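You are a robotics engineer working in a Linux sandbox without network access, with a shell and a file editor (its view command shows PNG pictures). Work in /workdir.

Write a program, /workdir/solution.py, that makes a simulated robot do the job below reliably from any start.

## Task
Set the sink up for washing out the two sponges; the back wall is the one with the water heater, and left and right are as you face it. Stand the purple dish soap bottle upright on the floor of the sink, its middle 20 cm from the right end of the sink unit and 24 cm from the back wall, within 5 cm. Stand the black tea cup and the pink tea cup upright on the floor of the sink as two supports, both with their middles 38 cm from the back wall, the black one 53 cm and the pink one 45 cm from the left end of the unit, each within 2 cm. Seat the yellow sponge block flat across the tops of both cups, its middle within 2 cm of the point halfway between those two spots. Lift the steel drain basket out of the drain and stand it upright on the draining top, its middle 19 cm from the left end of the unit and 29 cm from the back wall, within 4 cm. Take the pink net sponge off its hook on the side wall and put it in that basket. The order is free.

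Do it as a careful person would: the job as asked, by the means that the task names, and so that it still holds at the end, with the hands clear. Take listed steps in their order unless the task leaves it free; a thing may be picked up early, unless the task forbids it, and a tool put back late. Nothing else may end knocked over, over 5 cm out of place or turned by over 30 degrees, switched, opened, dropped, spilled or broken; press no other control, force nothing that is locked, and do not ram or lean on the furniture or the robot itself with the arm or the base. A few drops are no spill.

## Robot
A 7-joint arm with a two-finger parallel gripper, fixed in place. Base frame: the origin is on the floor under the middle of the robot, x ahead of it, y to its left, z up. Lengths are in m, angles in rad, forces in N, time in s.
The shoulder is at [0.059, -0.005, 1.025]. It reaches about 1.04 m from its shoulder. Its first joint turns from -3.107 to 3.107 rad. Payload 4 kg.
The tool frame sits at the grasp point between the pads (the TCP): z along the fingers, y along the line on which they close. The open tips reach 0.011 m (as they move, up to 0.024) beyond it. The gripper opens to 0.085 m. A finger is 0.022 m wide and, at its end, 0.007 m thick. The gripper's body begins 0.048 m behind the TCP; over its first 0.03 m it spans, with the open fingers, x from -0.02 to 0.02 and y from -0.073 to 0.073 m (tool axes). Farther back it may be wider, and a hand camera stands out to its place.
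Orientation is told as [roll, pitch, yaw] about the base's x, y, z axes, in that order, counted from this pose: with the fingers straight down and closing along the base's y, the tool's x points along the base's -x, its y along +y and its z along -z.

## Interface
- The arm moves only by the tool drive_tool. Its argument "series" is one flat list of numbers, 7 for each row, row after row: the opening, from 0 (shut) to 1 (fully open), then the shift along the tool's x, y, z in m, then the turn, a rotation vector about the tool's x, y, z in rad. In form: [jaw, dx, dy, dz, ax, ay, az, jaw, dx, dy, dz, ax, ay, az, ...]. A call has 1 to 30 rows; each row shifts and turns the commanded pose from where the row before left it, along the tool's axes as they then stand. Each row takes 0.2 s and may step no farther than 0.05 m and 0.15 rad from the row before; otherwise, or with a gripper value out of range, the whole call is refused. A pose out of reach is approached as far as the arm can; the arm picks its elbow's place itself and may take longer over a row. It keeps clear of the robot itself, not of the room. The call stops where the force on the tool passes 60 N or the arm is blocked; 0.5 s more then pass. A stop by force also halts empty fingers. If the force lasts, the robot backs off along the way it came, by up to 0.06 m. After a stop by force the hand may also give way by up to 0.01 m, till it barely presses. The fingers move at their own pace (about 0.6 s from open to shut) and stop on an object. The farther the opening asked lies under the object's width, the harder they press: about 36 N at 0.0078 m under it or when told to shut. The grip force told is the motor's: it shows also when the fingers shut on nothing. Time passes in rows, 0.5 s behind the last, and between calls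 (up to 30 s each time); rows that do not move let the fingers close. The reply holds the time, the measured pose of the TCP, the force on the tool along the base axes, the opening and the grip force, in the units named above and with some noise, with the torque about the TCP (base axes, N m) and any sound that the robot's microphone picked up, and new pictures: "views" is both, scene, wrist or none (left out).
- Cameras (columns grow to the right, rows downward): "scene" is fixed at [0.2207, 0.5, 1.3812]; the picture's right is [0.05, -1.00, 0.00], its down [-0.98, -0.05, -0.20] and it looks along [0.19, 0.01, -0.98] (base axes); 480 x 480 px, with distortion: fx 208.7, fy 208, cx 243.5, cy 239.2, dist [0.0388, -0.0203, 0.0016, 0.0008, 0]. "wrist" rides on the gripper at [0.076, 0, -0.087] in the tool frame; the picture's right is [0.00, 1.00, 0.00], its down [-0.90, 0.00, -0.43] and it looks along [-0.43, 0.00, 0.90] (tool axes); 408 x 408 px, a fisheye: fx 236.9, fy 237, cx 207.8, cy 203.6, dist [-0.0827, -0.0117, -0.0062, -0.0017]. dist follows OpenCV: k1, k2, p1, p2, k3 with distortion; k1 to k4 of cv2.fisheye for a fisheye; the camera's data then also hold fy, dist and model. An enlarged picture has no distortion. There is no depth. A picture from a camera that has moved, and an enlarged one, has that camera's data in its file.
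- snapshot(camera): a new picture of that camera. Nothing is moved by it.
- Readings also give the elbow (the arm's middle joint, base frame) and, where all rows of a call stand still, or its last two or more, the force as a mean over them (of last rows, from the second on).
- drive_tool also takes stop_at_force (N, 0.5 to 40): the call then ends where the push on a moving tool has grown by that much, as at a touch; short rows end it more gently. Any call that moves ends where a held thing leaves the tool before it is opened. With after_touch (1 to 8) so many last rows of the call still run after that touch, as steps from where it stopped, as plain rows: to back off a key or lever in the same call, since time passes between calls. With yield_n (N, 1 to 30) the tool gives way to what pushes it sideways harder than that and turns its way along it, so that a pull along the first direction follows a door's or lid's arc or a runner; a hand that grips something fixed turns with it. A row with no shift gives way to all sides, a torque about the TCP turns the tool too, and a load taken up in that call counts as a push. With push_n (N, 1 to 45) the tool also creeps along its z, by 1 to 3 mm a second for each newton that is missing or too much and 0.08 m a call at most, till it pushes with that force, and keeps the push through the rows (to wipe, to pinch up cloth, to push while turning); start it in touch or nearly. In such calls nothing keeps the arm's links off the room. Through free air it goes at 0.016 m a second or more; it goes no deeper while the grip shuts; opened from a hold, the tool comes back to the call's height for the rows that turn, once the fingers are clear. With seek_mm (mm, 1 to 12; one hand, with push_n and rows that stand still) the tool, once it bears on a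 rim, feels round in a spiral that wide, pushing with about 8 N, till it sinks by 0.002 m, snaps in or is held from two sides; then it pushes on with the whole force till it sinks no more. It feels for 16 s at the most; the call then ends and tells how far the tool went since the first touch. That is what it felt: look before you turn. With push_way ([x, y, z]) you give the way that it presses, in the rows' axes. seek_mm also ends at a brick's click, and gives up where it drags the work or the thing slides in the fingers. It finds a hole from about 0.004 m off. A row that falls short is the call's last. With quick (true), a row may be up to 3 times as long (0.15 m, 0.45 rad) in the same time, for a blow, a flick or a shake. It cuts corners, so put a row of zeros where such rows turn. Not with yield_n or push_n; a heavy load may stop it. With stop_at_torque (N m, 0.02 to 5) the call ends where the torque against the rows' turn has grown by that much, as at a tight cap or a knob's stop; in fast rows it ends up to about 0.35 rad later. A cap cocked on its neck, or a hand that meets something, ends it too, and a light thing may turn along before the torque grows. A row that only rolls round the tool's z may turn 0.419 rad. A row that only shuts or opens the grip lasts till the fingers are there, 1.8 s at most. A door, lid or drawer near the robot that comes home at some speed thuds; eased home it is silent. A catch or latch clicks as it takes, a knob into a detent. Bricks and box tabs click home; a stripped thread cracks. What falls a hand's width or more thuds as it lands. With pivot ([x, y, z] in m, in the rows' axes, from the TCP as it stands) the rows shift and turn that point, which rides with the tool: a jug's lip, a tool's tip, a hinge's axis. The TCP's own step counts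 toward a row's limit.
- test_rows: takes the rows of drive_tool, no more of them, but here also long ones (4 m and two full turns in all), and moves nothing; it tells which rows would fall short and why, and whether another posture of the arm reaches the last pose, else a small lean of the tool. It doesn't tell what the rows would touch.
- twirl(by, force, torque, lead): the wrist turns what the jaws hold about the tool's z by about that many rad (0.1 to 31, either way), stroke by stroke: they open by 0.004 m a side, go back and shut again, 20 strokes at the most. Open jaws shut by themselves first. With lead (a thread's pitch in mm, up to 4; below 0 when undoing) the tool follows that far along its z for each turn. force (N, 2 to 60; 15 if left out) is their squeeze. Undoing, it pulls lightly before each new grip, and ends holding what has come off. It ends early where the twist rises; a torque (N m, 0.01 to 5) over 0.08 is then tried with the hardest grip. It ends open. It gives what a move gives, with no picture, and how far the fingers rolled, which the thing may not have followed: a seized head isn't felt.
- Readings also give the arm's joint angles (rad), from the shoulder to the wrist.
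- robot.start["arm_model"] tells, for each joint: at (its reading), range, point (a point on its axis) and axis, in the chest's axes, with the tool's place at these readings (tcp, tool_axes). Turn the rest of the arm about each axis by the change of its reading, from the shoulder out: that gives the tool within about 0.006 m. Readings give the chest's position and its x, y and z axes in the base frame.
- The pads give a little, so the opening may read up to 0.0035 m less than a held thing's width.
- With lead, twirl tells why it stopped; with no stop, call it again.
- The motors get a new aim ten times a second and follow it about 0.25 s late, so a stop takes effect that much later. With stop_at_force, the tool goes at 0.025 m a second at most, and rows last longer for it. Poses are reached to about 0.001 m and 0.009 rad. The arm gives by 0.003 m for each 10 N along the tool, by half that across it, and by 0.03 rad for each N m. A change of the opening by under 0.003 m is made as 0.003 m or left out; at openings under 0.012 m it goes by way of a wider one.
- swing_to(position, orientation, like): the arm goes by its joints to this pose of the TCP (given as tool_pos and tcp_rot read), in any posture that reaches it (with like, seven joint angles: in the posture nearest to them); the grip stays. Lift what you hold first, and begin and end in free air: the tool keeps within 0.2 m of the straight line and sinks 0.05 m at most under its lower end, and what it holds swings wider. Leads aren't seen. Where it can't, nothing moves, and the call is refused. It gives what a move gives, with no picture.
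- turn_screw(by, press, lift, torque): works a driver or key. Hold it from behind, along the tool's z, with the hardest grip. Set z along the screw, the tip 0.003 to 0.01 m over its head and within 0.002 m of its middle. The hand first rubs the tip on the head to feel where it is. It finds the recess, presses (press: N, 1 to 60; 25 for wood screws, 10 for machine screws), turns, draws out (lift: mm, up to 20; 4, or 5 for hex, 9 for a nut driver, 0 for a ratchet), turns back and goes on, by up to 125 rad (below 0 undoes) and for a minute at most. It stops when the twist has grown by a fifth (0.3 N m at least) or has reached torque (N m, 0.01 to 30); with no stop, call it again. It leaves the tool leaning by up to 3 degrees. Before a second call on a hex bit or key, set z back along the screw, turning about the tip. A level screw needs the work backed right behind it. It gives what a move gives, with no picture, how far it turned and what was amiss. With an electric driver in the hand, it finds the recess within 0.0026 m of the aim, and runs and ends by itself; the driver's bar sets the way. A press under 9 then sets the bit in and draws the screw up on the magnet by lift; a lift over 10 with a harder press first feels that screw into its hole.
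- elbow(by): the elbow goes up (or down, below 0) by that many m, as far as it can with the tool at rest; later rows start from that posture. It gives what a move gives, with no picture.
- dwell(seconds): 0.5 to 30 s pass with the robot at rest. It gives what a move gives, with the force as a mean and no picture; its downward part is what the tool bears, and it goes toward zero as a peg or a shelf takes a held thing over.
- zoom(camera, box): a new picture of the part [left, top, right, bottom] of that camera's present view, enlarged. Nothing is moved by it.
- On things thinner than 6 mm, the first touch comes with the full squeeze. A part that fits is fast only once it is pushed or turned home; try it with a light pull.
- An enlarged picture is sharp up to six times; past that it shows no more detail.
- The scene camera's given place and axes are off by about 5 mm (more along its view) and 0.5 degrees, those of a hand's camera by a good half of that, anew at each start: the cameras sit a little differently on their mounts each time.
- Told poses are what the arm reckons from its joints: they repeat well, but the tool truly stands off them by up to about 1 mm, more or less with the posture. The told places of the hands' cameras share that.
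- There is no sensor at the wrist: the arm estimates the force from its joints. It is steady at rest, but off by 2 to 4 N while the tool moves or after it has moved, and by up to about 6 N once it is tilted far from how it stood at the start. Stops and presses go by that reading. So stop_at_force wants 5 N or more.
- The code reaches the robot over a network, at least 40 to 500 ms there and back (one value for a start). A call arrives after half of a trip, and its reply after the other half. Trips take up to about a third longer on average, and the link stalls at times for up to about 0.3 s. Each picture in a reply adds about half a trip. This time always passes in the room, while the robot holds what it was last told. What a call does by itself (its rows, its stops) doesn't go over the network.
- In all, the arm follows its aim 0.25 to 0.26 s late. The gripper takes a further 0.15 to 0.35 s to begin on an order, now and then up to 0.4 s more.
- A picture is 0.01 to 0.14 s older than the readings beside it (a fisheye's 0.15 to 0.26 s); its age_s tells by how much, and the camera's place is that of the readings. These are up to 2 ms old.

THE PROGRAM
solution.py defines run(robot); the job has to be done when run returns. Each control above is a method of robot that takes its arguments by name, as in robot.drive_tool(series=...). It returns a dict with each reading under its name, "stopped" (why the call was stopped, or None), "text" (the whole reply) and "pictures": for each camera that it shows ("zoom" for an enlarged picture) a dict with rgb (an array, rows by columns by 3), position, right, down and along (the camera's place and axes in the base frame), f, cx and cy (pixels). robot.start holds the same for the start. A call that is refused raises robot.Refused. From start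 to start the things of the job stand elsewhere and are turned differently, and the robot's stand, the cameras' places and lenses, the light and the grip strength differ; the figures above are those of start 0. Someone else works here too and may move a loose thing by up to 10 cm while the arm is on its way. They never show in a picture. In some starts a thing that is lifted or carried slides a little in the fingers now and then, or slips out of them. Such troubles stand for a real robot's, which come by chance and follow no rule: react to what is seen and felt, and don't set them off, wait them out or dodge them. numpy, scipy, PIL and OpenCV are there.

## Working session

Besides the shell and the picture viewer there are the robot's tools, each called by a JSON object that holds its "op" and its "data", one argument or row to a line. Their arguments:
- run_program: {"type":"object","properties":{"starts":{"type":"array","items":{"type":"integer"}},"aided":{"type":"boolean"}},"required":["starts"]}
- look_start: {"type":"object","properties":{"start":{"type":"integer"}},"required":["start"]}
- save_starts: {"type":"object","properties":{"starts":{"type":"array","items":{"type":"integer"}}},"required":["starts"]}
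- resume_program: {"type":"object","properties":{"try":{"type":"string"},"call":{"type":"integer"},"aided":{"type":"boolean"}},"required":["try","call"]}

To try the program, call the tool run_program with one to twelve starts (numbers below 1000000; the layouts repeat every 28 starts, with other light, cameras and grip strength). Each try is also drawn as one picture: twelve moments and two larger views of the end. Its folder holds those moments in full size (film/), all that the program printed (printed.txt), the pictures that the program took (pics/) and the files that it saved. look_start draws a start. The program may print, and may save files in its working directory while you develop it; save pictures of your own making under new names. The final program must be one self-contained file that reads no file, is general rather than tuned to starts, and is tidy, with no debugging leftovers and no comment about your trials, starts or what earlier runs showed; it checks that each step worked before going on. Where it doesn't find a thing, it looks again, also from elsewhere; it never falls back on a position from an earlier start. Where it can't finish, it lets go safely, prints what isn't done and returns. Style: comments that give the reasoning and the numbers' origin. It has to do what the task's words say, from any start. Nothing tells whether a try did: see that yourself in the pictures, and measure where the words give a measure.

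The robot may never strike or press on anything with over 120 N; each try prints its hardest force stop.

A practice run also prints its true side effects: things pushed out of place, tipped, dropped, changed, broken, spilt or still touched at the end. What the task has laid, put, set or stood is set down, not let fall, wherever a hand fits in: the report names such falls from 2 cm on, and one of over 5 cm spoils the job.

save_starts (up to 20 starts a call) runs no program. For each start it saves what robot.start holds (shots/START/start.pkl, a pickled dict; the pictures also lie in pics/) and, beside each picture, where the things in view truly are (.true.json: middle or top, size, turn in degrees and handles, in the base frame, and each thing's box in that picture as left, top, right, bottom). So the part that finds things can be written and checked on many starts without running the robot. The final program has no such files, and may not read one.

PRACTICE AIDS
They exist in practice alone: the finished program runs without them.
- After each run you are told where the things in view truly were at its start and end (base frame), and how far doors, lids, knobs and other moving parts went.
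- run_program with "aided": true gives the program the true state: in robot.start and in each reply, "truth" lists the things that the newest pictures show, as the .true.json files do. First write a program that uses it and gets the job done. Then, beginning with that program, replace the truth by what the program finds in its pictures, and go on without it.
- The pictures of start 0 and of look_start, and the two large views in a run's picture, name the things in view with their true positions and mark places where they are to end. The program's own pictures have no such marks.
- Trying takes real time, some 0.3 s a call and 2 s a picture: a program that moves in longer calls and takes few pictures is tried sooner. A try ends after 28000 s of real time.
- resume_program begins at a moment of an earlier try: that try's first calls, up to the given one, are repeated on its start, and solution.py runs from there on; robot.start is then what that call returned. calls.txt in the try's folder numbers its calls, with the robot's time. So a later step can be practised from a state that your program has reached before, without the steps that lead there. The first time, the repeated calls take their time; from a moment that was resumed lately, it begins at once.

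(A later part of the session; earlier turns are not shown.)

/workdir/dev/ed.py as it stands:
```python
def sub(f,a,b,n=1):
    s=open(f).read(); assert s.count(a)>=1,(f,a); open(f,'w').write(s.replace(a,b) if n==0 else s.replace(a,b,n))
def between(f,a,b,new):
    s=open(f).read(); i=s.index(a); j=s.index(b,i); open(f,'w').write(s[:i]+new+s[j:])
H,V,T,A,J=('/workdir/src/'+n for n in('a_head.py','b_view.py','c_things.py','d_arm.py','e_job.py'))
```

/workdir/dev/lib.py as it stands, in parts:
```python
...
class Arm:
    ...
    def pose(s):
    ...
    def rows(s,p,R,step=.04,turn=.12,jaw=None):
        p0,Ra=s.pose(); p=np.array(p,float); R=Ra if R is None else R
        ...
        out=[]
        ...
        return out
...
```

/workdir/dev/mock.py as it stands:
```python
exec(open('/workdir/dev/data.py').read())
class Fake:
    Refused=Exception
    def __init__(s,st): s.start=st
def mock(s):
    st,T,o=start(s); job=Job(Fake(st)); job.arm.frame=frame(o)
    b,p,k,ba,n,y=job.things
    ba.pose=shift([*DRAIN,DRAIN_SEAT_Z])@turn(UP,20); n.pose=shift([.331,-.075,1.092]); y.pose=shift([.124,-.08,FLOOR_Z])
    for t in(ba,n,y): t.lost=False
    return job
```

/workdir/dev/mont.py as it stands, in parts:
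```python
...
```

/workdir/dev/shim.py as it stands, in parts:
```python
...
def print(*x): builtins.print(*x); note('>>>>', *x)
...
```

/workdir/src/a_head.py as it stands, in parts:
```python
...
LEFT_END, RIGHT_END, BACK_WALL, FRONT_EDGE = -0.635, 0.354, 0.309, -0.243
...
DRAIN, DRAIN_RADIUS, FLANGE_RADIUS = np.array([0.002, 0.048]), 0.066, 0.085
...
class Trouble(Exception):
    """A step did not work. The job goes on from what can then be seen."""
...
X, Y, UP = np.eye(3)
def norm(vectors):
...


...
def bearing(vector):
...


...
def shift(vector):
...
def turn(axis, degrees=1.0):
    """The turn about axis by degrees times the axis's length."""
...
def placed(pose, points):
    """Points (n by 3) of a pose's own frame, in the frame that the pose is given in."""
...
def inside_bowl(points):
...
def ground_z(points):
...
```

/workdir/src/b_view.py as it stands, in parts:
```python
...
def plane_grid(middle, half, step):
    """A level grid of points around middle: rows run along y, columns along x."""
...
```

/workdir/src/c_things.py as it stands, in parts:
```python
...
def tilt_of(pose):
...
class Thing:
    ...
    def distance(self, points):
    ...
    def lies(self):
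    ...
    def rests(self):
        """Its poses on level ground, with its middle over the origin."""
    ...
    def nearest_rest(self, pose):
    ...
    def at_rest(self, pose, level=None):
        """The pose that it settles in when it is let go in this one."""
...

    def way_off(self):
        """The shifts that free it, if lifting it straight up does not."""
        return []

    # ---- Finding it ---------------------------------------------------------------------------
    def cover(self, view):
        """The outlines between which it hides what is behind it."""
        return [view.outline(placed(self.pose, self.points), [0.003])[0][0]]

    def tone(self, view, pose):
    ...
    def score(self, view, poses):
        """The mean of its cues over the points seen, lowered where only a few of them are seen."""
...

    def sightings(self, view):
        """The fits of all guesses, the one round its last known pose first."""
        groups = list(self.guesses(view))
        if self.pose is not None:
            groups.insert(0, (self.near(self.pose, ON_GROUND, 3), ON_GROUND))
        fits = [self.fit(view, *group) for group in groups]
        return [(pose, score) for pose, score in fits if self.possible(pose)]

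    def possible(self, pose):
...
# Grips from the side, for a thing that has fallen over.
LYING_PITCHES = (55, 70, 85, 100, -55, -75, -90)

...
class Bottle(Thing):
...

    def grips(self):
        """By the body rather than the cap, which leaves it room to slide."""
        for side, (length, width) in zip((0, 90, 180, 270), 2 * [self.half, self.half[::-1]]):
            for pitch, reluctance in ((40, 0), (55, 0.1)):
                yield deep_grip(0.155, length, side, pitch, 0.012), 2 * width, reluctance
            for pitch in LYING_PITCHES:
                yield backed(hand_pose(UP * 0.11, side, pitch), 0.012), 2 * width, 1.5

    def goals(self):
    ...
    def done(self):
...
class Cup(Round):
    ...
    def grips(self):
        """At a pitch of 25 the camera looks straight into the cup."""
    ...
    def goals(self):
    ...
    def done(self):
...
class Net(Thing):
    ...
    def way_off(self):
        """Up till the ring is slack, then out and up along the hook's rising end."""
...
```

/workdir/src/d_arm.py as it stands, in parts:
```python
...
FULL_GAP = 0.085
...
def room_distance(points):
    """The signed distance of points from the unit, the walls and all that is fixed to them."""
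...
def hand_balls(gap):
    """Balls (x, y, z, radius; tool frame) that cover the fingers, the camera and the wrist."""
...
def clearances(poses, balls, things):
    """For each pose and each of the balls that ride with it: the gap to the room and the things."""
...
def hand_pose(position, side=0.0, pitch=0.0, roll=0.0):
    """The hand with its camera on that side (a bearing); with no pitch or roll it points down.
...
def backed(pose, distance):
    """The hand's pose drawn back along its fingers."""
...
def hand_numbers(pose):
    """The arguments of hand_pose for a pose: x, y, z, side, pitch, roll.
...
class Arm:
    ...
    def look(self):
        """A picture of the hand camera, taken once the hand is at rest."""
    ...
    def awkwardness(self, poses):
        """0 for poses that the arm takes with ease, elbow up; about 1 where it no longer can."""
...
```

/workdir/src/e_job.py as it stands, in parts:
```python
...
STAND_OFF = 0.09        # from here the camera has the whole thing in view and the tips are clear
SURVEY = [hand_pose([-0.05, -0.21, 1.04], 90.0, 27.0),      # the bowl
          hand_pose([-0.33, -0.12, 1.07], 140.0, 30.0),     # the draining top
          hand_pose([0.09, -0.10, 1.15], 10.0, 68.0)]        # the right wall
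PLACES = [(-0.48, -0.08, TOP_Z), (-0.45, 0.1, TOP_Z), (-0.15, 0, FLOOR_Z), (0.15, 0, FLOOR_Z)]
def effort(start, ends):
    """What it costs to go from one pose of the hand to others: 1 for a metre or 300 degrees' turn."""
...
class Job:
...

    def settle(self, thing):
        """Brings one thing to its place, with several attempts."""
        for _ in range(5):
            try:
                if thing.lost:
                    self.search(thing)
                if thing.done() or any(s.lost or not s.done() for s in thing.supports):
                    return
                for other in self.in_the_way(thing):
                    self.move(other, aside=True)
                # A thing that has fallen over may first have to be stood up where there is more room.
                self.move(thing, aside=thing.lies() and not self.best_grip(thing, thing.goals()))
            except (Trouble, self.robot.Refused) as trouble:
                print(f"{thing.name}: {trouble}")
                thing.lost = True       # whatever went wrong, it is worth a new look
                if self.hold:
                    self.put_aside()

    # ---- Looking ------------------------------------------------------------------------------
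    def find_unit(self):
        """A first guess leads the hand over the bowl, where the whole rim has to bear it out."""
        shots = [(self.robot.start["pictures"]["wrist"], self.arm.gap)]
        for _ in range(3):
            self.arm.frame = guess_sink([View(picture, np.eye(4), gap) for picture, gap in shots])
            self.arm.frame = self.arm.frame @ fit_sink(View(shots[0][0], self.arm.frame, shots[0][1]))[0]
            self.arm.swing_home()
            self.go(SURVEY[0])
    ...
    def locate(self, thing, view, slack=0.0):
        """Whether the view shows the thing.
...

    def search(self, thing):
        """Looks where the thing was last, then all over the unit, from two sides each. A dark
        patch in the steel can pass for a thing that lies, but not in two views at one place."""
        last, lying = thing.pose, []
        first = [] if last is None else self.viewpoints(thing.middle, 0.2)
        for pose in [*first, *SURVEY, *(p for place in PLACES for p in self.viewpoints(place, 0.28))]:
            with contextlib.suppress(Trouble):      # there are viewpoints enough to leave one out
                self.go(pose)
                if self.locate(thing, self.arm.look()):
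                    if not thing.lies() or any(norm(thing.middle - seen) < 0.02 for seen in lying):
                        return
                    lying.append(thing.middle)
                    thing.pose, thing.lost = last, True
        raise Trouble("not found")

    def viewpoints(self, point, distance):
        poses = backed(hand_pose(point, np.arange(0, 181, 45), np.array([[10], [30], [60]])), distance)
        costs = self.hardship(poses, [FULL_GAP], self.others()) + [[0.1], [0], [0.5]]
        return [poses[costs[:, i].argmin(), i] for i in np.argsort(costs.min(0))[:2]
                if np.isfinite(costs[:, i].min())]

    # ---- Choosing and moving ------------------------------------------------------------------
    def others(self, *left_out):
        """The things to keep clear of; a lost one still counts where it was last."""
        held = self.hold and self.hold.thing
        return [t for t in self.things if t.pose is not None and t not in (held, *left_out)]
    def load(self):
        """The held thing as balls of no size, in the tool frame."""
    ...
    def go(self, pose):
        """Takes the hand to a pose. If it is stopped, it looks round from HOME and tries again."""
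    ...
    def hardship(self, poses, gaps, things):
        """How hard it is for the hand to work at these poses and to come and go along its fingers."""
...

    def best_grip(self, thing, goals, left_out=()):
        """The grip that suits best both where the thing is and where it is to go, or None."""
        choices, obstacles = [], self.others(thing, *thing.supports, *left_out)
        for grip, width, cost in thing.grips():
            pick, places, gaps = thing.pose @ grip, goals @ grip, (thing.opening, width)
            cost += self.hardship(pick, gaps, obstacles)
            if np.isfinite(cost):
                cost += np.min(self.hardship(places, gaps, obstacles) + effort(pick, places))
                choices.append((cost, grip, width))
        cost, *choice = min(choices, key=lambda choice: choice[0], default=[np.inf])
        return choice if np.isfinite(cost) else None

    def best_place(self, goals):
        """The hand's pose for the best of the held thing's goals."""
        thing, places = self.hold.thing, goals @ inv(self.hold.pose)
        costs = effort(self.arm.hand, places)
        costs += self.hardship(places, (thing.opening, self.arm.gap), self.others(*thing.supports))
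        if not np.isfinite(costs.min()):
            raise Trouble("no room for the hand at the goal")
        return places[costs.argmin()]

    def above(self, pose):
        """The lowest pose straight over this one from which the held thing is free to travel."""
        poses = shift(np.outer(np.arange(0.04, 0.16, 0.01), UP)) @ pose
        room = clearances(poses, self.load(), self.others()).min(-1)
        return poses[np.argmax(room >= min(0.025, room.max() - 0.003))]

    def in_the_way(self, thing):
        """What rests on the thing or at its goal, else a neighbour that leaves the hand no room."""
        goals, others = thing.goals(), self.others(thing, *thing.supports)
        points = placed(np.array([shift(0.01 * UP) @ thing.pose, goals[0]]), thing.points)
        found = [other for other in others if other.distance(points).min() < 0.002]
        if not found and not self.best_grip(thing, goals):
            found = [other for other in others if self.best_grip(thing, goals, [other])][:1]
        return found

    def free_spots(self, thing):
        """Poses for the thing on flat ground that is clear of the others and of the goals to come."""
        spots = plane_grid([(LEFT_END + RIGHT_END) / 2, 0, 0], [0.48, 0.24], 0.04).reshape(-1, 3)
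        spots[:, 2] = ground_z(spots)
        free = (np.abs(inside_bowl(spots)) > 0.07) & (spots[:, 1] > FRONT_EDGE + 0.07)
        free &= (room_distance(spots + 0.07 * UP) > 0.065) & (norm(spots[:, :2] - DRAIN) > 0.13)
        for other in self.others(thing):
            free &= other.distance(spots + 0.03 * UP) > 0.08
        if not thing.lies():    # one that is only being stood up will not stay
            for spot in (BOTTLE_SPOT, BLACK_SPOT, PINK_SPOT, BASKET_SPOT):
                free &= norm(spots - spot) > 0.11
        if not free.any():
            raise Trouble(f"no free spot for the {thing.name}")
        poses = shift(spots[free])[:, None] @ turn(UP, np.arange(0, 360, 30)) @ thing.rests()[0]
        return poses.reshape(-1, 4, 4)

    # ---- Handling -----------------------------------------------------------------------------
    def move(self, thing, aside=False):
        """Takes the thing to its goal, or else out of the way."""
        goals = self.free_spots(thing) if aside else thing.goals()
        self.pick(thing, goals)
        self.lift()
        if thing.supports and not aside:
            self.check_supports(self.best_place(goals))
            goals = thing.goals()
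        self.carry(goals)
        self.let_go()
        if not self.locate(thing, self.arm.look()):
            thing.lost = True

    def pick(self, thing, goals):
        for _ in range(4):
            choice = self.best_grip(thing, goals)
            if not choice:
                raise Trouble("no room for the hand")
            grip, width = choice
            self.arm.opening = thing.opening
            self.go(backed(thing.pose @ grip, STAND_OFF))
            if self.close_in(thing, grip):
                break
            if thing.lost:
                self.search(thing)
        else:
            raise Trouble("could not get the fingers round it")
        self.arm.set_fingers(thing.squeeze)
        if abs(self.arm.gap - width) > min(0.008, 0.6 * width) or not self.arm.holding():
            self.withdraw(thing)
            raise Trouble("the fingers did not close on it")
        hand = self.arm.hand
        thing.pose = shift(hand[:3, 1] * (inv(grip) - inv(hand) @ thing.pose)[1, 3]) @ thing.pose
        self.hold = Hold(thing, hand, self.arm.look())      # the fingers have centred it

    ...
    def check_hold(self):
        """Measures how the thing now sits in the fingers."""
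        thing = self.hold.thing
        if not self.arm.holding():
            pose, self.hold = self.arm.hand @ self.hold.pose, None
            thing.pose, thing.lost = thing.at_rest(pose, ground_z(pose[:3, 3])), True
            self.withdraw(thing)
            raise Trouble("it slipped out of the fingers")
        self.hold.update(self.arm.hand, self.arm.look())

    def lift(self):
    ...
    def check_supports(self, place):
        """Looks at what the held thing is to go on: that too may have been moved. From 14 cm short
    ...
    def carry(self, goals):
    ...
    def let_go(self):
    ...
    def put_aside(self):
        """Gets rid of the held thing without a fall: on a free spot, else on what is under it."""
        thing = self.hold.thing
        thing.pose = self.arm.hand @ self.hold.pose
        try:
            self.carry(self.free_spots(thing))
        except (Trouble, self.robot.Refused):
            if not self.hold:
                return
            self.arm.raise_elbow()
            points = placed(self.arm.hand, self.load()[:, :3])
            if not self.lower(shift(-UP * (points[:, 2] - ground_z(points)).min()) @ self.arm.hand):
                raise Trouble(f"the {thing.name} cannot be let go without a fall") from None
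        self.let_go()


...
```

```bash
cd /workdir; sed -n 118,247p runs/024_start30/out.txt | sed -E 's/ q \[[^]]*\]//; s/ el \S+//' | cut -c1-165
```

```text
move black cup
pick black cup
  #65 drive_tool t=130 [ -0.318  -0.094   0.866 175.075  24.866  -0.   ] gap 0.0848 0.1 F [-0.8  0.2 -1.3] 
  #66 drive_tool t=132 [ -0.493  -0.118   0.941 169.847  24.924   0.429] gap 0.0848 0.0 F [ 0.4 -0.8 -1.1] 
close_in black cup
  #67 look 19 close_in:black cup
   at black cup [-0.535 -0.112  0.8  ] -10.0 tilt 0 scores [0.74] [0.75 0.25 0.25] err [-2.  2. -0.] 0
  #68 drive_tool t=136 [ -0.514  -0.115   0.901 169.969  24.981  -0.268] gap 0.0848 0.0 F [0.  0.3 0.2] 
  #69 look 20 close_in:black cup
   at black cup [-0.534 -0.112  0.8  ] -10.0 tilt 0 scores [0.7] [0.7  0.26 0.26] err [-1.  2. -0.] 0
  #70 drive_tool t=139 [ -0.533  -0.111   0.859 169.969  24.981  -0.268] gap 0.0848 0.0 F [-1.5  1.3  0.2] 
  #71 look 21 close_in:black cup
   at black cup [-0.534 -0.112  0.8  ] -10.0 tilt 0 scores [0.56] [0.57 0.23 0.22] err [-2.  1. -0.] 0
  #72 drive_tool t=141 [ -0.533  -0.112   0.86  170.001  25.325   0.107] gap 0.0643 42.7 F [-2.7  0.3  1.5] 
  #73 look 22 pick:black cup
lift black cup
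  #74 drive_tool t=143 [ -0.533  -0.111   0.9   170.033  25.21    0.   ] gap 0.0643 42.5 F [-1.5  1.  -1.6] 
  #75 look 23 lift:black cup
      held truth: centre-tcp [ 0.0012  0.0008 -0.0209] tilt 0 yaw -46.0 [0.84, 0.918]
   slide [ 0. -0.  0.]
carry black cup
  #76 drive_tool t=146 [ -0.448  -0.104   0.902 168.867  24.981   0.161] gap 0.0132 0.1 F [-1.3  0.4 -0.9] stopped in row 5: the held thing left the tool; the comman
  #77 drive_tool t=148 [ -0.448  -0.104   0.902 168.982  24.924   0.161] gap 0.0848 0.1 F [-1.5  0.1 -0.6] 
  #78 drive_tool t=150 [ -0.411  -0.11    0.984 168.855  24.981   0.107] gap 0.0848 0.1 F [-0.9  0.5 -1.1] 
>>>> black cup: it slipped out of the fingers
search black cup
  #79 drive_tool t=152 [ -0.379  -0.175   1.012 135.254  30.195   0.   ] gap 0.0848 0.1 F [-0.8 -0.8 -0.7] 
  #80 look 24 search:black cup
   at black cup [-0.501 -0.104  0.8  ] -2.0 tilt 0 scores [0.1] [0.62 0.61 0.61] err [-1.  0. -0.] 0
move black cup
pick black cup
  #81 drive_tool t=156 [ -0.42   -0.139   0.976 156.51   27.617   0.211] gap 0.0848 0.2 F [-1.7  0.6 -0.5] 
  #82 drive_tool t=158 [ -0.461  -0.105   0.94  177.939  24.924  -0.   ] gap 0.0848 0.0 F [-2.   0.9  0.1] 
close_in black cup
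  #83 look 25 close_in:black cup
   at black cup [-0.503 -0.103  0.8  ] -2.0 tilt 0 scores [0.74] [0.74 0.27 0.24] err [-3.  1. -0.] 0
  #84 drive_tool t=162 [ -0.482  -0.103   0.901 177.939  24.924  -0.   ] gap 0.0848 0.0 F [-2.9  1.2 -2.3] 
  #85 look 26 close_in:black cup
   at black cup [-0.503 -0.102  0.8  ] -2.0 tilt 0 scores [0.75] [0.75 0.28 0.27] err [-3.  2. -0.] 0
  #86 drive_tool t=165 [ -0.501  -0.102   0.86  177.939  24.924  -0.   ] gap 0.0848 0.1 F [-1.5 -0.7  0.3] 
  #87 look 27 close_in:black cup
   at black cup [-0.502 -0.102  0.8  ] -2.0 tilt 0 scores [0.53] [0.21 0.16 0.16] err [-2.  1. -0.] 0
  #88 drive_tool t=167 [ -0.501  -0.102   0.86  177.799  24.866  -0.107] gap 0.0648 42.4 F [-1.4 -0.1 -0.4] 
  #89 look 28 pick:black cup
lift black cup
  #90 drive_tool t=170 [ -0.501  -0.102   0.901 177.774  24.866  -0.215] gap 0.064 42.8 F [-1.   0.3 -2.7] 
  #91 look 29 lift:black cup
      held truth: centre-tcp [ 0.0002  0.0004 -0.0536] tilt 2 yaw -78.0 [0.806, 0.887]
   slide [ -0.  -0. -30.]
set_down black cup
  #92 drive_tool t=171 [ -0.501  -0.102   0.901 177.774  24.866  -0.215] gap 0.064 42.3 F [-1.   0.3 -2.5] 
  #93 drive_tool t=173 [ -0.5    -0.102   0.894 177.774  24.866  -0.215] gap 0.064 42.2 F [-0.2  0.8  1.5] stopped in row 6: the force on the tool changed by as much
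let_go black cup
  #94 drive_tool t=175 [ -0.5    -0.102   0.894 177.889  24.866  -0.215] gap 0.0848 0.1 F [-0.3  1.2  0.6] 
  #95 drive_tool t=177 [ -0.463  -0.103   0.976 177.876  24.866  -0.268] gap 0.0848 0.0 F [-0.7 -0.3 -1. ] 
>>>> black cup: it did not come up well, so it is gripped anew
search black cup
  #96 drive_tool t=180 [ -0.43   -0.172   1.013 134.991  30.023   0.468] gap 0.0848 0.1 F [-1.7 -1.4 -0.6] 
  #97 look 30 search:black cup
   at black cup [-0.5   -0.103  0.8  ] -10.0 tilt 0 scores [0.61] [0.61 0.59 0.43] err [-0.  1. -0.] 0
move black cup
pick black cup
  #98 drive_tool t=184 [ -0.445  -0.141   0.977 152.585  27.617   0.106] gap 0.0848 0.1 F [-0.7 -0.4 -1.5] 
  #99 drive_tool t=185 [ -0.462  -0.109   0.941 170.185  24.809   0.161] gap 0.0848 0.0 F [-1.2  0.5 -0.3] 
close_in black cup
  #100 look 31 close_in:black cup
   at black cup [-0.502 -0.101  0.8  ] -10.0 tilt 0 scores [0.76] [0.76 0.27 0.26] err [-2.  2. -0.] 0
  #101 drive_tool t=188 [ -0.482  -0.106   0.899 169.835  25.096  -0.107] gap 0.0848 0.1 F [-2.3 -0.3 -0.5] 
  #102 look 32 close_in:black cup
   at black cup [-0.501 -0.101  0.8  ] -10.0 tilt 0 scores [0.71] [0.71 0.27 0.2 ] err [-1.  2. -0.] 0
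  #103 drive_tool t=191 [ -0.5    -0.101   0.859 170.236  25.096  -0.107] gap 0.0848 0.1 F [-1.4  0.4 -0.2] 
  #104 look 33 close_in:black cup
   at black cup [-0.502 -0.102  0.8  ] -10.0 tilt 0 scores [0.54] [0.54 0.54 0.27] err [-2.  1. -0.] 0
  #105 drive_tool t=194 [ -0.5    -0.101   0.86  170.262  25.21    0.   ] gap 0.0643 42.2 F [-0.3 -0.3  1.8] 
  #106 look 34 pick:black cup
lift black cup
  #107 drive_tool t=196 [ -0.5    -0.101   0.899 170.236  25.21   -0.107] gap 0.0643 42.5 F [-1.4 -0.4 -2.9] 
  #108 look 35 lift:black cup
      held truth: centre-tcp [ 0.0001  0.0004 -0.0202] tilt 0 yaw -80.0 [0.839, 0.918]
   slide [0. 0. 0.]
carry black cup
  #109 drive_tool t=199 [ -0.354  -0.091   0.901 168.288  24.866  -0.107] gap 0.0643 42.9 F [-1.6 -0.5 -1.7] 
  #110 drive_tool t=201 [ -0.27   -0.084   0.897 167.48   25.382   0.107] gap 0.0 34.7 F [-2.  -1.4  0.1] stopped in row 6: the held thing left the tool; the command
  #111 drive_tool t=204 [ -0.27   -0.084   0.896 167.48   25.382   0.107] gap 0.0848 0.1 F [-1.6 -1.3 -0.2] 
  #112 drive_tool t=206 [ -0.232  -0.092   0.979 167.48   25.382   0.107] gap 0.0848 0.0 F [-0.7  0.   0.5] 
>>>> black cup: it slipped out of the fingers
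search black cup
  #113 drive_tool t=210 [ -0.288  -0.122   0.923 106.503  26.929   0.265] gap 0.0848 0.1 F [-0.6  0.2 -0.3] 
  #114 drive_tool t=213 [-0.315 -0.14   0.888 75.224 28.705  0.262] gap 0.0848 0.0 F [0.4 0.4 1.2] 
  #115 drive_tool t=216 [-0.343 -0.153  0.852 44.987 30.023  0.104] gap 0.0848 0.1 F [ 0.9 -0.8  0.2] 
  #116 look 36 search:black cup
   unseen black cup scores [0.1] [0.43 0.42 0.33] 
  #117 drive_tool t=220 [ -0.258  -0.114   0.874 112.535  19.996  -0.165] gap 0.0848 0.0 F [-1.4 -0.1 -1.9] 
  #118 drive_tool t=223 [ -0.215  -0.098   0.864 146.457  24.58    0.376] gap 0.0848 0.0 F [-1.2  0.2 -1.6] 
  #119 elbow t=226 [ -0.216  -0.099   0.864 146.482  24.58    0.484] gap 0.0848 0.0 F [-1.1 -1.2 -2. ] 
  #120 drive_tool t=229 [ -0.172  -0.084   0.852 180.059  30.023  -0.   ] gap 0.0848 0.1 F [-1.8  0.2 -1.8] 
  #121 elbow t=230 [ -0.172  -0.084   0.852 180.09   30.023   0.104] gap 0.0848 0.1 F [-1.5  0.3 -1. ] 
  #122 look 37 search:black cup
   unseen black cup scores [0.01] [0.57 0.5  0.49] 
  #123 drive_tool t=234 [ -0.11   -0.146   0.946 134.782  28.705   0.157] gap 0.0848 0.0 F [-1.8  0.  -0.2] 
  #124 drive_tool t=236 [ -0.08   -0.179   0.994 112.537  27.273  -0.106] gap 0.0848 0.0 F [-0.8  0.3 -1. ] 
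  #125 drive_tool t=238 [-0.05  -0.209  1.04  89.961 27.216  0.106] gap 0.0848 0.1 F [-0.2  0.2  0.1] 
  #126 look 38 search:black cup
   unseen black cup scores [0.1] [0.44 0.37 0.37] 
  #127 drive_tool t=242 [ -0.331  -0.12    1.07  140.181  29.679  -0.   ] gap 0.0848 0.1 F [-0.2 -0.7 -1.3] 
  #128 look 39 search:black cup
   at black cup [-0.073  0.09   0.667] 71.0 tilt 86 scores [0.18] [0.66 0.45 0.43] err [ 77. 159.  27.] 0 BIGERR
  #129 drive_tool t=247 [-0.119 -0.111  1.109 74.635 48.817  0.47 ] gap 0.0848 0.1 F [-1.7 -0.6 -0.8] 
  #130 elbow t=251 [-0.12  -0.111  1.109 74.583 48.817  0.384] gap 0.0848 0.1 F [-1.7 -1.  -0.4] 
  #131 drive_tool t=253 [-0.015 -0.104  1.13  42.94  58.213 -0.   ] gap 0.0848 0.0 F [-1.9 -0.1 -2.7] 
  #132 drive_tool t=256 [ 0.09  -0.101  1.15   9.894 68.411 -0.189] gap 0.0848 0.0 F [-1.3  1.2 -0.6] 
  #133 look 40 search:black cup
   unseen black cup scores [0.] [0.33 0.32 0.31] 
  #134 drive_tool t=260 [-0.151 -0.139  1.097 72.183 48.415 -0.172] gap 0.0848 0.1 F [-1.2 -0.7 -0.7] 
  #135 drive_tool t=264 [ -0.381  -0.179   1.042 134.968  30.309  -0.   ] gap 0.0848 0.0 F [-0.7  1.2 -0.5] 
  #136 look 41 search:black cup
   unseen black cup scores [0.27] [0.52 0.47 0.46] 
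  #137 drive_tool t=268 [ -0.431  -0.2     1.043 112.797  30.024  -0.571] gap 0.0848 0.0 F [ 0.5  0.1 -0.8] 
  #138 drive_tool t=272 [-0.48  -0.22   1.042 89.677 29.908  0.104] gap 0.0848 0.2 F [-0.2 -0.5 -1.7] 
  #139 elbow t=273 [-0.48  -0.219  1.042 89.677 29.908  0.104] gap 0.0848 0.1 F [ 0.  -1.3 -1.8] 
  #140 look 42 search:black cup
   unseen black cup scores [0.03] [0.52 0.48 0.43] 
  #141 elbow t=275 [-0.48  -0.219  1.042 89.677 29.908  0.104] gap 0.0848 0.0 F [ 0.  -1.2 -1.9] 
  #142 drive_tool t=278 [ -0.351   0.001   1.042 135.17   30.023   0.104] gap 0.0848 0.1 F [-1.3  0.5  0.1] 
  #143 elbow t=280 [ -0.352   0.001   1.042 135.17   30.023   0.104] gap 0.0848 0.0 F [-1.4  1.  -1.1] 
  #144 look 43 search:black cup
   unseen black cup scores [0.19] [0.43 0.42 0.38] 
  #145 drive_tool t=284 [-0.45  -0.04   1.043 89.64  30.081  0.364] gap 0.0848 0.1 F [ 0.2 -0.7 -0.4] 
  #146 look 44 search:black cup
   at black cup [-0.144 -0.069  0.64 ] 5.0 tilt 0 scores [0.] [0.51 0.44 0.36] err [ 7.  0. -0.] 0
```

```bash
cd /workdir; python dev/mont.py 024_start30 36 37 38 44 45 46 47 48; python - <<'E'
exec(open('/workdir/dev/data.py').read())
L=pickle.load(open('/workdir/runs/024_start30/log.pkl','rb'))
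last=None
for i,e in enumerate(L):
    if i<35: continue
    s=str([(placed(inv(e['true_frame']),np.array([t['centre']]))[0].round(3).tolist(),t.get('tilt'),t.get('yaw')) for t in e['truth'] if t['name']=='tea cup'])
    if s!=last and s.count('(')==2: print(i,e['tag'],s); last=s
E
```

```text
35 lift:black cup [([-0.494, -0.098, 0.879], 0, -80.0), ([-0.177, -0.066, 0.679], 0, 4.0)]
36 search:black cup [([-0.209, -0.095, 0.674], 83, -70.0), ([-0.145, -0.064, 0.679], 0, -17.0)]
104 pick:pink cup [([-0.209, -0.095, 0.674], 83, -70.0), ([-0.144, -0.064, 0.679], 0, -18.0)]
105 lift:pink cup [([-0.204, -0.096, 0.672], 85, -71.0), ([-0.144, -0.064, 0.759], 0, -18.0)]
106 carry:pink cup [([-0.204, -0.096, 0.672], 85, -71.0), ([-0.173, 0.044, 0.718], 0, -42.0)]
107 move:pink cup [([-0.204, -0.096, 0.672], 85, -71.0), ([-0.172, 0.043, 0.679], 0, -43.0)]
147 pick:black cup [([-0.204, -0.095, 0.672], 85, -72.0), ([-0.172, 0.043, 0.679], 0, -43.0)]
148 lift:black cup [([-0.204, -0.095, 0.761], 85, -72.0), ([-0.172, 0.043, 0.679], 0, -43.0)]
149 carry:black cup [([-0.371, -0.117, 0.872], 2, 152.0), ([-0.172, 0.043, 0.679], 0, -43.0)]
150 move:black cup [([-0.368, -0.117, 0.839], 0, 147.0), ([-0.172, 0.043, 0.679], 0, -43.0)]
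155 pick:black cup [([-0.368, -0.114, 0.839], 0, 146.0), ([-0.172, 0.043, 0.679], 0, -43.0)]
156 lift:black cup [([-0.369, -0.115, 0.878], 1, 143.0), ([-0.172, 0.043, 0.679], 0, -43.0)]
157 carry:black cup [([-0.097, -0.064, 0.719], 1, 143.0), ([-0.172, 0.043, 0.679], 0, -43.0)]
158 move:black cup [([-0.095, -0.066, 0.679], 0, 143.0), ([-0.172, 0.043, 0.679], 0, -43.0)]
```

View /workdir/dev/m.png

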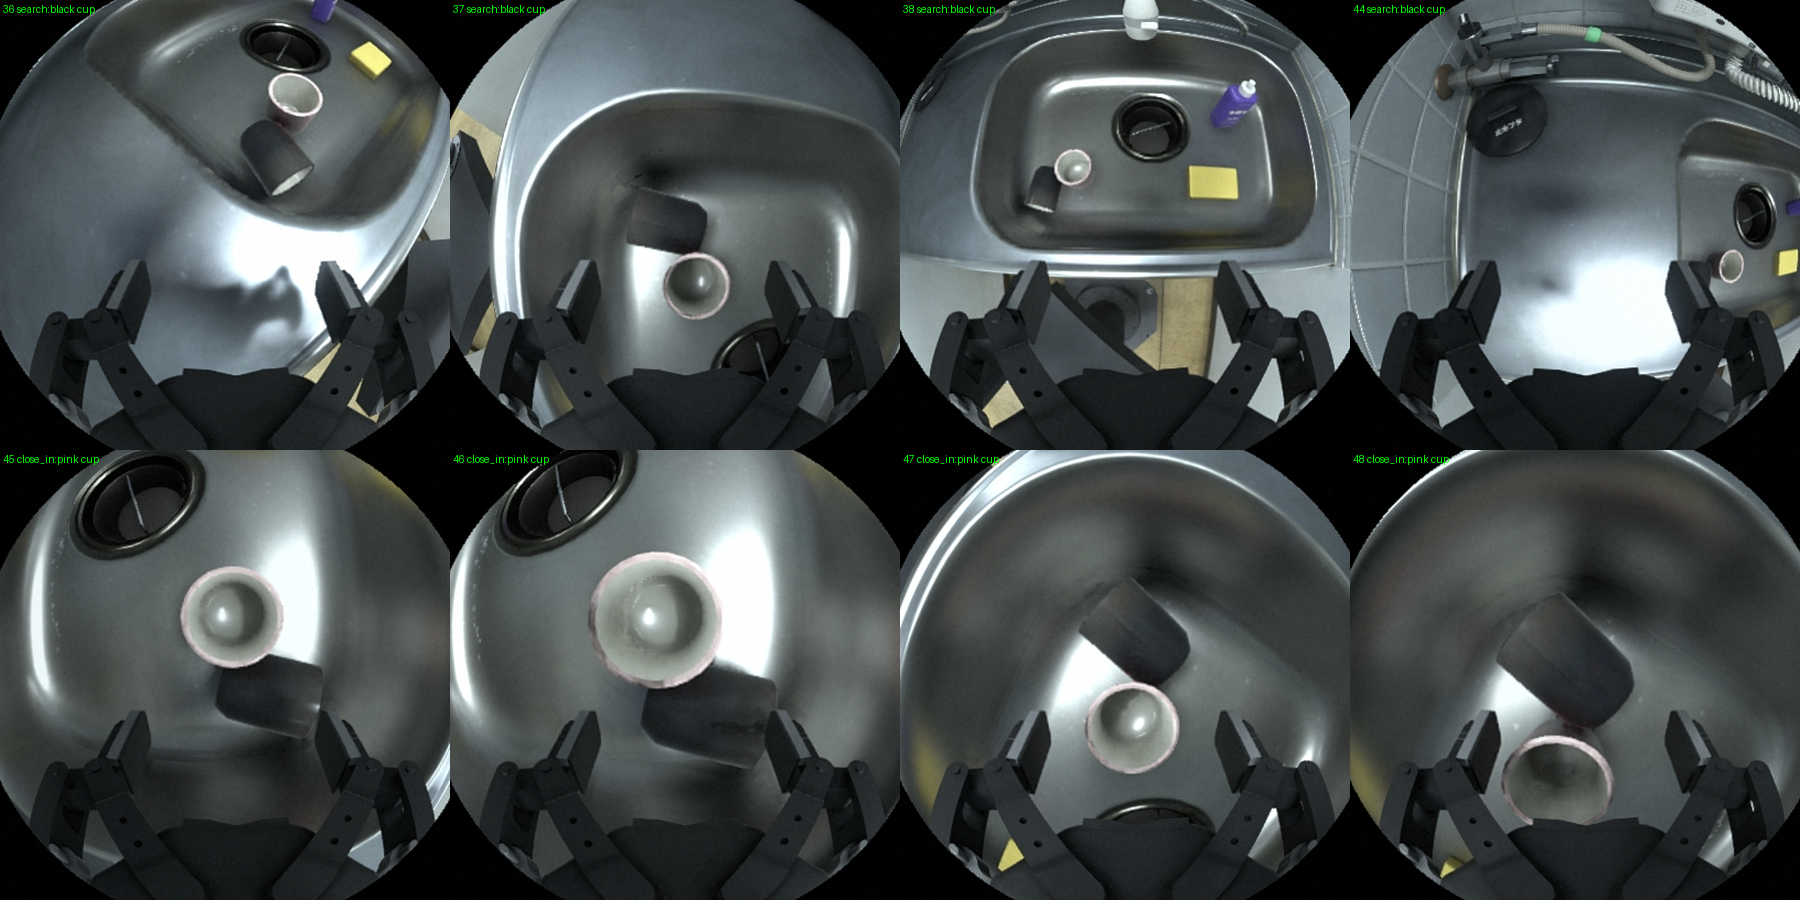

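```bash
cd /workdir; sed -n '562,575p;656,673p;898,935p' runs/024_start30/out.txt | sed -E 's/ q \[[^]]*\]//; s/ el \S+//; s/ gap / /; s/ err .*//' | cut -c1-150
```

```text
move black cup
pick black cup
  #348 drive_tool t=745 [ -0.259  -0.101   0.898 196.575  19.71    0.715] 0.0853 0.1 F [-0.6  1.  -0.2] 
  #349 drive_tool t=748 [ -0.212  -0.088   0.765 254.291  13.579   0.281] 0.0853 0.0 F [-1.   1.3  0.5] 
close_in black cup
  #350 look 95 close_in:black cup
   at black cup [-0.21  -0.06   0.667] -11.0 tilt 86 scores [0.72] [0.72 0.49 0.23]
   at pink cup [-0.15  -0.067  0.64 ] -23.0 tilt 0 scores [0.55] [0.55 0.15 0.1 ]
  #351 drive_tool t=752 [ -0.219  -0.104   0.723 258.929  13.293  -0.225] 0.0853 0.1 F [-0.4  1.9 -0.8] 
  #352 look 96 close_in:black cup
   at black cup [-0.212 -0.063  0.667] -11.0 tilt 86 scores [0.59] [0.44 0.24 0.18]
  #353 drive_tool t=754 [ -0.211  -0.088   0.765 254.291  13.579   0.281] 0.0853 0.1 F [-0.3  0.9 -0.7] 
>>>> pink cup: no room for the hand
search pink cup
move black cup
pick black cup
  #395 drive_tool t=832 [ -0.169  -0.024   0.776 165.843  20.527  -3.673] 0.0853 0.1 F [-1.4  1.  -1. ] 
  #396 drive_tool t=835 [ -0.186  -0.059   0.771 197.421  16.143  -7.084] 0.0853 0.0 F [-3.3  0.8 -1.4] 
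  #397 drive_tool t=837 [ -0.199  -0.089   0.764 228.357  12.688 -11.216] 0.0853 0.0 F [-1.5  2.  -0.9] 
  #398 drive_tool t=840 [ -0.194  -0.101   0.763 259.879  13.276 -15.027] 0.0853 0.0 F [-1.3  1.2  1.1] 
  #399 elbow t=841 [ -0.194  -0.101   0.763 259.772  13.218 -15.029] 0.0853 0.1 F [-0.7  2.  -0.6] 
close_in black cup
  #400 look 108 close_in:black cup
   at black cup [-0.206 -0.063  0.667] -10.0 tilt 86 scores [0.66] [0.59 0.17 0.16]
  #401 drive_tool t=844 [ -0.201  -0.109   0.721 260.845  13.334 -15.025] 0.0853 0.1 F [-2.5  0.5  0. ] 
  #402 look 109 close_in:black cup
   at black cup [-0.206 -0.063  0.667] -10.0 tilt 86 scores [0.63] [0.33 0.27 0.15]
  #403 drive_tool t=848 [ -0.214  -0.118   0.678 260.845  13.334 -15.025] 0.0853 0.2 F [-0.8  1.  -0.9] 
  #404 look 110 close_in:black cup
   at black cup [-0.209 -0.069  0.667] -10.0 tilt 86 scores [0.59] [0.48 0.25 0.06]
  #405 drive_tool t=850 [ -0.194  -0.101   0.763 259.795  13.044 -15.036] 0.0853 0.0 F [-2.3  0.3 -2.1] 
>>>> black cup: no room for the hand
pick black cup
  #545 drive_tool t=1181 [ -0.184  -0.099   0.791 220.111  17.364   1.833] 0.0853 0.0 F [-1.   1.9  0.1] 
  #546 drive_tool t=1184 [ -0.213  -0.094   0.766 262.373  13.522  -0.169] 0.0853 0.0 F [-1.5  0.7 -1.6] 
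close_in black cup
  #547 look 144 close_in:black cup
   at black cup [-0.205 -0.064  0.667] -9.0 tilt 86 scores [0.64] [0.48 0.27 0.21]
  #548 drive_tool t=1187 [ -0.212  -0.108   0.722 260.661  13.579  -0.112] 0.0853 0.0 F [-1.6  1.  -0.8] 
  #549 look 145 close_in:black cup
   at black cup [-0.205 -0.065  0.667] -10.0 tilt 86 scores [0.63] [0.34 0.19 0.08]
  #550 drive_tool t=1190 [ -0.215  -0.119   0.678 260.064  13.407   0.169] 0.0853 0.1 F [-2.5  1.5 -0.7] 
  #551 look 146 close_in:black cup
   at black cup [-0.207 -0.067  0.667] -10.0 tilt 86 scores [0.58] [0.54 0.04 0.04]
  #552 drive_tool t=1193 [ -0.215  -0.118   0.679 260.064  13.407   0.169] 0.0652 42.6 F [-1.6  0.7 -0.4] 
  #553 look 147 pick:black cup
lift black cup
  #554 drive_tool t=1196 [ -0.215  -0.118   0.768 260.064  13.407   0.169] 0.0652 42.6 F [-1.5  1.  -2.7] 
  #555 look 148 lift:black cup
      held truth: centre-tcp [ 0.005   0.0189 -0.0073] tilt 85 yaw -72.0 [0.717, 0.805]
   slide [0. 0. 0.]
carry black cup
  #556 drive_tool t=1200 [ -0.219  -0.107   0.819 222.559  27.63    2.956] 0.0652 42.8 F [-1.9  1.9 -1.9] 
  #557 drive_tool t=1203 [ -0.284  -0.111   0.892 198.931  62.292   1.374] 0.0652 42.7 F [-3.7  2.2 -3.4] 
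      ARM NEAR 0.039 elbow [ 0.02 -0.2   1.29] wrist [-0.03 -0.02  1.04]
  #558 drive_tool t=1206 [ -0.372  -0.12    0.893 180.238 100.13    0.064] 0.0652 43.0 F [-6.8  0.7 -4. ] 
      ARM NEAR 0.043 elbow [ 0.11 -0.15  1.09] wrist [-0.07 -0.12  0.84]
  #559 elbow t=1207 [ -0.372  -0.12    0.893 180.26  100.015   0.028] 0.0652 42.8 F [-6.4  0.2 -3.9] 
      ARM NEAR 0.043 elbow [ 0.1  -0.15  1.1 ] wrist [-0.07 -0.12  0.84]
  #560 look 149 carry:black cup
      held truth: centre-tcp [-0.0056 -0.0003 -0.0206] tilt 2 yaw 152.0 [0.832, 0.913]
   slide [-2. -0. -4.]
set_down black cup
  #561 drive_tool t=1209 [ -0.369  -0.12    0.892 180.159 100.015   0.099] 0.0652 43.4 F [-6.2  2.2 -4.1] 
      ARM NEAR 0.043 elbow [ 0.1  -0.15  1.1 ] wrist [-0.06 -0.12  0.84]
  #562 drive_tool t=1212 [ -0.37   -0.121   0.867 180.482  99.499  -0.126] 0.0648 41.2 F [-6.7  1.6 -3.2] stopped in row 14: the force on the tool cha
      ARM NEAR 0.036 elbow [ 0.11 -0.15  1.08] wrist [-0.06 -0.12  0.82]
  #563 drive_tool t=1214 [ -0.37   -0.12    0.867 180.396  99.67   -0.265] 0.0648 41.5 F [-6.3  1.2 -2.1] stopped in row 3: the force on the tool chan
      ARM NEAR 0.036 elbow [ 0.11 -0.15  1.08] wrist [-0.06 -0.12  0.82]
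let_go black cup
```

```bash
cd /workdir; cat > dev/t_room.py <<'E'
exec(open('/workdir/dev/mock.py').read())
L=pickle.load(open('/workdir/runs/024_start30/log.pkl','rb'))
job=mock(2); k=job.things[2]
for i in list(range(88,93))+list(range(108,113))+[146,147]:
    e=L[i]; job.arm.frame=e['frame']
    for t in job.things: t.pose=e['poses'][t.name]; t.lost=False
    obs=job.others(k); rows=[]
    for grip,width,cost in k.grips():
        pick=k.pose@grip; balls=np.vstack([hand_balls(g) for g in (k.opening,width)])
        line=backed(pick,np.linspace(0,STAND_OFF,4)); room=clearances(line,balls,obs); aw=job.arm.awkwardness(line).max()
        if room.min()>-.004: rows.append((round(float(room.min()),3),int(room.min(0).argmin())%25,round(float(aw),1),hand_numbers(pick)[3:].round().tolist(),round(float(np.min(job.hardship(k.goals()@grip,(k.opening,width),obs))),1)))
    print(i,e['tag'],k.pose[:3,3].round(3),bearing(k.pose[:3,2]).round(),sorted(rows)[::-1][:3])
E
python dev/t_room.py
```

```text
88 pick:net sponge [-0.145 -0.069  0.64 ] 0.0 [(0.024, 9, 0.0, [186.0, 70.0, -0.0], 3.9), (0.023, 9, 0.0, [186.0, 55.0, -0.0], 0.0), (0.023, 0, 0.0, [6.0, -55.0, -0.0], 0.1)]
89 lift:net sponge [-0.145 -0.069  0.64 ] 0.0 [(0.024, 9, 0.0, [186.0, 70.0, -0.0], 3.9), (0.023, 9, 0.0, [186.0, 55.0, -0.0], 0.0), (0.023, 0, 0.0, [6.0, -55.0, -0.0], 0.1)]
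90 check_supports:net sponge [-0.145 -0.069  0.64 ] 0.0 [(0.024, 9, 0.0, [186.0, 70.0, -0.0], 3.9), (0.023, 9, 0.0, [186.0, 55.0, -0.0], 0.0), (0.023, 0, 0.0, [6.0, -55.0, -0.0], 0.1)]
91 carry:net sponge [-0.145 -0.069  0.64 ] 0.0 [(0.024, 9, 0.0, [186.0, 70.0, -0.0], 3.9), (0.023, 9, 0.0, [186.0, 55.0, -0.0], 0.0), (0.023, 0, 0.0, [6.0, -55.0, -0.0], 0.1)]
92 move:net sponge [-0.145 -0.069  0.64 ] 0.0 [(0.024, 9, 0.0, [186.0, 70.0, -0.0], 3.9), (0.023, 9, 0.0, [186.0, 55.0, -0.0], 0.0), (0.023, 0, 0.0, [6.0, -55.0, -0.0], 0.1)]
108 close_in:black cup [-0.212 -0.063  0.667] -101.0 [(0.006, 11, 0.0, [79.0, -4.0, 15.0], inf), (0.004, 1, 0.0, [78.0, -4.0, 30.0], inf), (0.002, 16, 1.3, [260.0, 13.0, -15.0], inf)]
109 close_in:black cup [-0.206 -0.063  0.667] -100.0 [(0.012, 11, 0.0, [80.0, -4.0, 15.0], inf), (0.004, 1, 0.0, [79.0, -4.0, 30.0], inf), (0.003, 16, 1.5, [261.0, 13.0, -15.0], inf)]
110 close_in:black cup [-0.206 -0.063  0.667] -100.0 [(0.012, 1, 0.0, [80.0, -4.0, 15.0], inf), (0.004, 1, 0.0, [79.0, -4.0, 30.0], inf), (0.003, 16, 1.5, [261.0, 13.0, -15.0], inf)]
111 search:black cup [-0.209 -0.069  0.667] -100.0 [(0.008, 11, 0.0, [80.0, -4.0, 15.0], inf), (0.004, 1, 0.0, [79.0, -4.0, 30.0], inf), (-0.004, 16, 1.4, [261.0, 13.0, -15.0], inf)]
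112 search:black cup [-0.209 -0.069  0.667] -100.0 [(0.008, 11, 0.0, [80.0, -4.0, 15.0], inf), (0.004, 1, 0.0, [79.0, -4.0, 30.0], inf), (-0.004, 16, 1.4, [261.0, 13.0, -15.0], inf)]
146 close_in:black cup [-0.205 -0.065  0.667] -100.0 [(0.012, 1, 0.0, [80.0, -4.0, 15.0], inf), (0.004, 1, 0.0, [79.0, -4.0, 30.0], inf), (0.001, 16, 1.5, [261.0, 13.0, -15.0], inf)]
147 pick:black cup [-0.206 -0.067  0.667] -100.0 [(0.011, 11, 0.0, [80.0, -4.0, 15.0], inf), (0.004, 1, 0.0, [79.0, -4.0, 30.0], inf), (-0.001, 12, 0.0, [80.0, -3.0, 0.0], inf)]
```

```bash
cd /workdir; cp -r src /tmp/src_024; python - <<'E'
exec(open('/workdir/dev/ed.py').read())
# --- cups: twin rule
sub(T,'''    def grips(self):
        """At a pitch of 25 the camera looks straight into the cup."""''','''    def sightings(self, view):
        """The cups have one shape, so a fit counts only if the other's colours suit it worse."""
        twin = Cup("twin", None, not self.pink)
        return [(pose, score) for pose, score in super().sightings(view)
                if score > twin.score(view, pose[None])[0]]

    def grips(self):
        """At a pitch of 25 the camera looks straight into the cup."""''')
sub(T,'''    def way_off(self):
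        """The shifts that free it, if lifting it straight up does not."""
        return []
''','''    def way_off(self):
        """The shifts that free it, if lifting it straight up does not."""
        return []

    def moves_left(self, poses):
        """How many more moves it will need from each of these poses: two if it lies there."""
        away = norm(poses[..., :3, 3] - self.goals()[0, :3, 3]) > 0.06
        return np.where(tilt_of(poses) > 45, 2, away)
''')
sub(T,"LYING_PITCHES = (55, 70, 85, 100, -55, -75, -90)","LYING_PITCHES = (55, 70, 85, 100, -55, -75, -90, -110)")
# --- job
between(J,'    def settle(self, thing):','    # ---- Looking','''    def settle(self, thing):
        """Brings one thing to its place, with several attempts."""
        for _ in range(8):
            try:
                if thing.lost and not self.search(thing):
                    return
                if thing.done() or any(s.lost or not s.done() for s in thing.supports):
                    return
                for other in self.in_the_way(thing):
                    self.move(other, aside=True)
                self.move(thing)
            except (Trouble, self.robot.Refused) as trouble:
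                print(f"{thing.name}: {trouble}")
                thing.lost = True       # whatever went wrong, it is worth a new look
                if self.hold:
                    self.put_aside()

''')
between(J,'    def search(self, thing):','    def viewpoints(','''    def search(self, thing):
        """Looks for all that is lost: where this thing was last, then all over the unit from two
        sides. Gives whether this one was found."""
        hints = {lost: [] for lost in (*self.others(thing), thing) if lost.lost}
        first = [] if thing.pose is None else self.viewpoints(thing.middle, 0.2)
        rest = [pose for place in PLACES for pose in self.viewpoints(place, 0.28)]
        for pose in (*first, *SURVEY, *rest):
            with contextlib.suppress(Trouble):      # there are viewpoints enough to leave one out
                self.go(pose)
                view = self.arm.look()
                for sought in hints:
                    self.recover(sought, view, hints[sought])
            if not any(sought.lost for sought in hints):
                break
        return not thing.lost

    def recover(self, thing, view, hints):
        """A dark patch in the steel can pass for a thing that lies, but not twice at one place."""
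        last = thing.pose
        if thing.lost and self.locate(thing, view) and thing.lies():
            if all(norm(thing.middle - hint) > 0.02 for hint in hints):
                hints.append(thing.middle)
                thing.pose, thing.lost = last, True

''')
between(J,'    def best_grip(','    def above(','''    def best_grip(self, thing, goals, left_out=()):
        """The grip that suits best both where the thing is and where it is to go, or None."""
        choices, obstacles = [], self.others(thing, *thing.supports, *left_out)
        for grip, width, cost in thing.grips():
            pick, gaps = thing.pose @ grip, (thing.opening, width)
            cost += self.hardship(pick, gaps, obstacles)
            if np.isfinite(cost):
                cost += self.place_costs(thing, goals, grip, pick, gaps, obstacles).min()
                choices.append((cost, grip, width))
        cost, *choice = min(choices, key=lambda choice: choice[0], default=[np.inf])
        return choice if np.isfinite(cost) else None

    def best_place(self, goals):
        """The hand's pose for the best of the held thing's goals."""
        thing, grip = self.hold.thing, inv(self.hold.pose)
        costs = self.place_costs(thing, goals, grip, self.arm.hand, (thing.opening, self.arm.gap),
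                                 self.others(*thing.supports))
        if not np.isfinite(costs.min()):
            raise Trouble("no room for the hand at the goal")
        return goals[costs.argmin()] @ grip

    def place_costs(self, thing, goals, grip, start, gaps, obstacles):
        places = goals @ grip
        return (self.hardship(places, gaps, obstacles) + effort(start, places)
                + 1.5 * thing.moves_left(goals))

''')
between(J,'    def in_the_way(','    def pick(','''    def in_the_way(self, thing):
        """What rests on the thing or at its goal, else a neighbour that leaves the hand no room."""
        others = self.others(thing, *thing.supports)
        points = placed(np.array([shift(0.01 * UP) @ thing.pose, thing.goals()[0]]), thing.points)
        found = [other for other in others if other.distance(points).min() < 0.002]
        goals = self.next_poses(thing, aside=False)
        if not found and not self.best_grip(thing, goals):
            found = [other for other in others if self.best_grip(thing, goals, [other])][:1]
        return found

    def next_poses(self, thing, aside):
        """Where the thing may be taken. One that lies may first have to be stood up elsewhere, or
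        even laid down where a hand with the camera at its top end has room."""
        poses = self.free_poses(thing, thing.rests()[0]) if aside else thing.goals()
        if thing.lies():
            lying = self.free_poses(thing, thing.nearest_rest(thing.pose))
            middles = placed(lying, UP[None] * thing.height / 2)[:, 0]
            hands = hand_pose(middles + 0.02 * UP, bearing(lying[:, :3, 2]), -20.0)
            lying = lying[self.hardship(hands, [FULL_GAP], self.others(thing)) < 0.5]
            poses = np.concatenate([poses, lying, self.free_poses(thing, thing.rests()[0])])
        return poses

    def free_poses(self, thing, rest):
        """Poses for the thing on flat ground that is clear of the others and of the goals."""
        spots = plane_grid([(LEFT_END + RIGHT_END) / 2, 0, 0], [0.48, 0.24], 0.04).reshape(-1, 3)
        spots[:, 2] = ground_z(spots)
        free = (np.abs(inside_bowl(spots)) > 0.07) & (spots[:, 1] > FRONT_EDGE + 0.07)
        free &= (room_distance(spots + 0.07 * UP) > 0.065) & (norm(spots[:, :2] - DRAIN) > 0.13)
        for other in self.others(thing):
            free &= other.distance(spots + 0.03 * UP) > 0.08
            free &= norm(spots - other.goals()[0, :3, 3]) > 0.11
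        if not free.any():
            raise Trouble(f"no free spot for the {thing.name}")
        poses = shift(spots[free])[:, None] @ turn(UP, np.arange(0, 360, 30)) @ rest
        return poses.reshape(-1, 4, 4)

    # ---- Handling -----------------------------------------------------------------------------
    def move(self, thing, aside=False):
        """Takes the thing to its goal, or else out of the way."""
        goals = self.next_poses(thing, aside)
        self.pick(thing, goals)
        self.lift()
        place = self.best_place(goals)
        if thing.supports and not thing.moves_left(place @ self.hold.pose):
            self.check_supports(place)
            goals = thing.goals()
        self.carry(goals)
        self.let_go()
        if not self.locate(thing, self.arm.look()):
            thing.lost = True

''')
sub(J,'''            if thing.lost:
                self.search(thing)
        else:''','''            if thing.lost and not self.search(thing):
                raise Trouble("not found")
        else:''')
sub(J,'''            thing.pose, thing.lost = thing.at_rest(pose, ground_z(pose[:3, 3])), True
''','''            thing.pose = thing.at_rest(pose, ground_z(pose[:3, 3]))
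            for other in self.others():     # it may have knocked against its neighbours
                other.lost |= norm((other.middle - thing.middle)[:2]) < 0.17
''')
sub(J,"self.carry(self.free_spots(thing))","self.carry(self.free_poses(thing, thing.rests()[0]))")
E
grep -n "free_spots" src/*; grep -n "def goals" -A4 src/c_things.py | head -40
```

```text
226:    def goals(self):
227-        return shift(BOTTLE_SPOT) @ turn(UP, np.arange(0, 360, 15))
228-
229-    def done(self):
230-        return self.stands_at(BOTTLE_SPOT, 0.03)
--
292:    def goals(self):
293-        return shift(self.spot) @ turn(UP, np.arange(0, 360, 15))
294-
295-    def done(self):
296-        return self.stands_at(self.spot, 0.009)
--
327:    def goals(self):
328-        """With the bail so, the hand that brings the net sponge has room over the bowl."""
329-        return shift(BASKET_SPOT) @ turn(UP, np.array([60, 75, 240, 255]))
330-
331-    def done(self):
--
387:    def goals(self):
388-        """Upright in either half of the basket, beside the bail."""
389-        halves = turn(UP, np.array([90, 270]))[:, None] @ shift([0.026, 0, 0.006])
390-        return (self.supports[0].pose @ halves @ turn(UP, np.array([0, 180]))).reshape(-1, 4, 4)
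391-
--
417:    def goals(self):
418-        return shift(self.spot) @ turn(UP, np.array([0, 180]))
419-
420-    def done(self):
421-        return self.stands_at(self.spot, 0.011) and abs(self.pose[1, 0]) < 0.25
```

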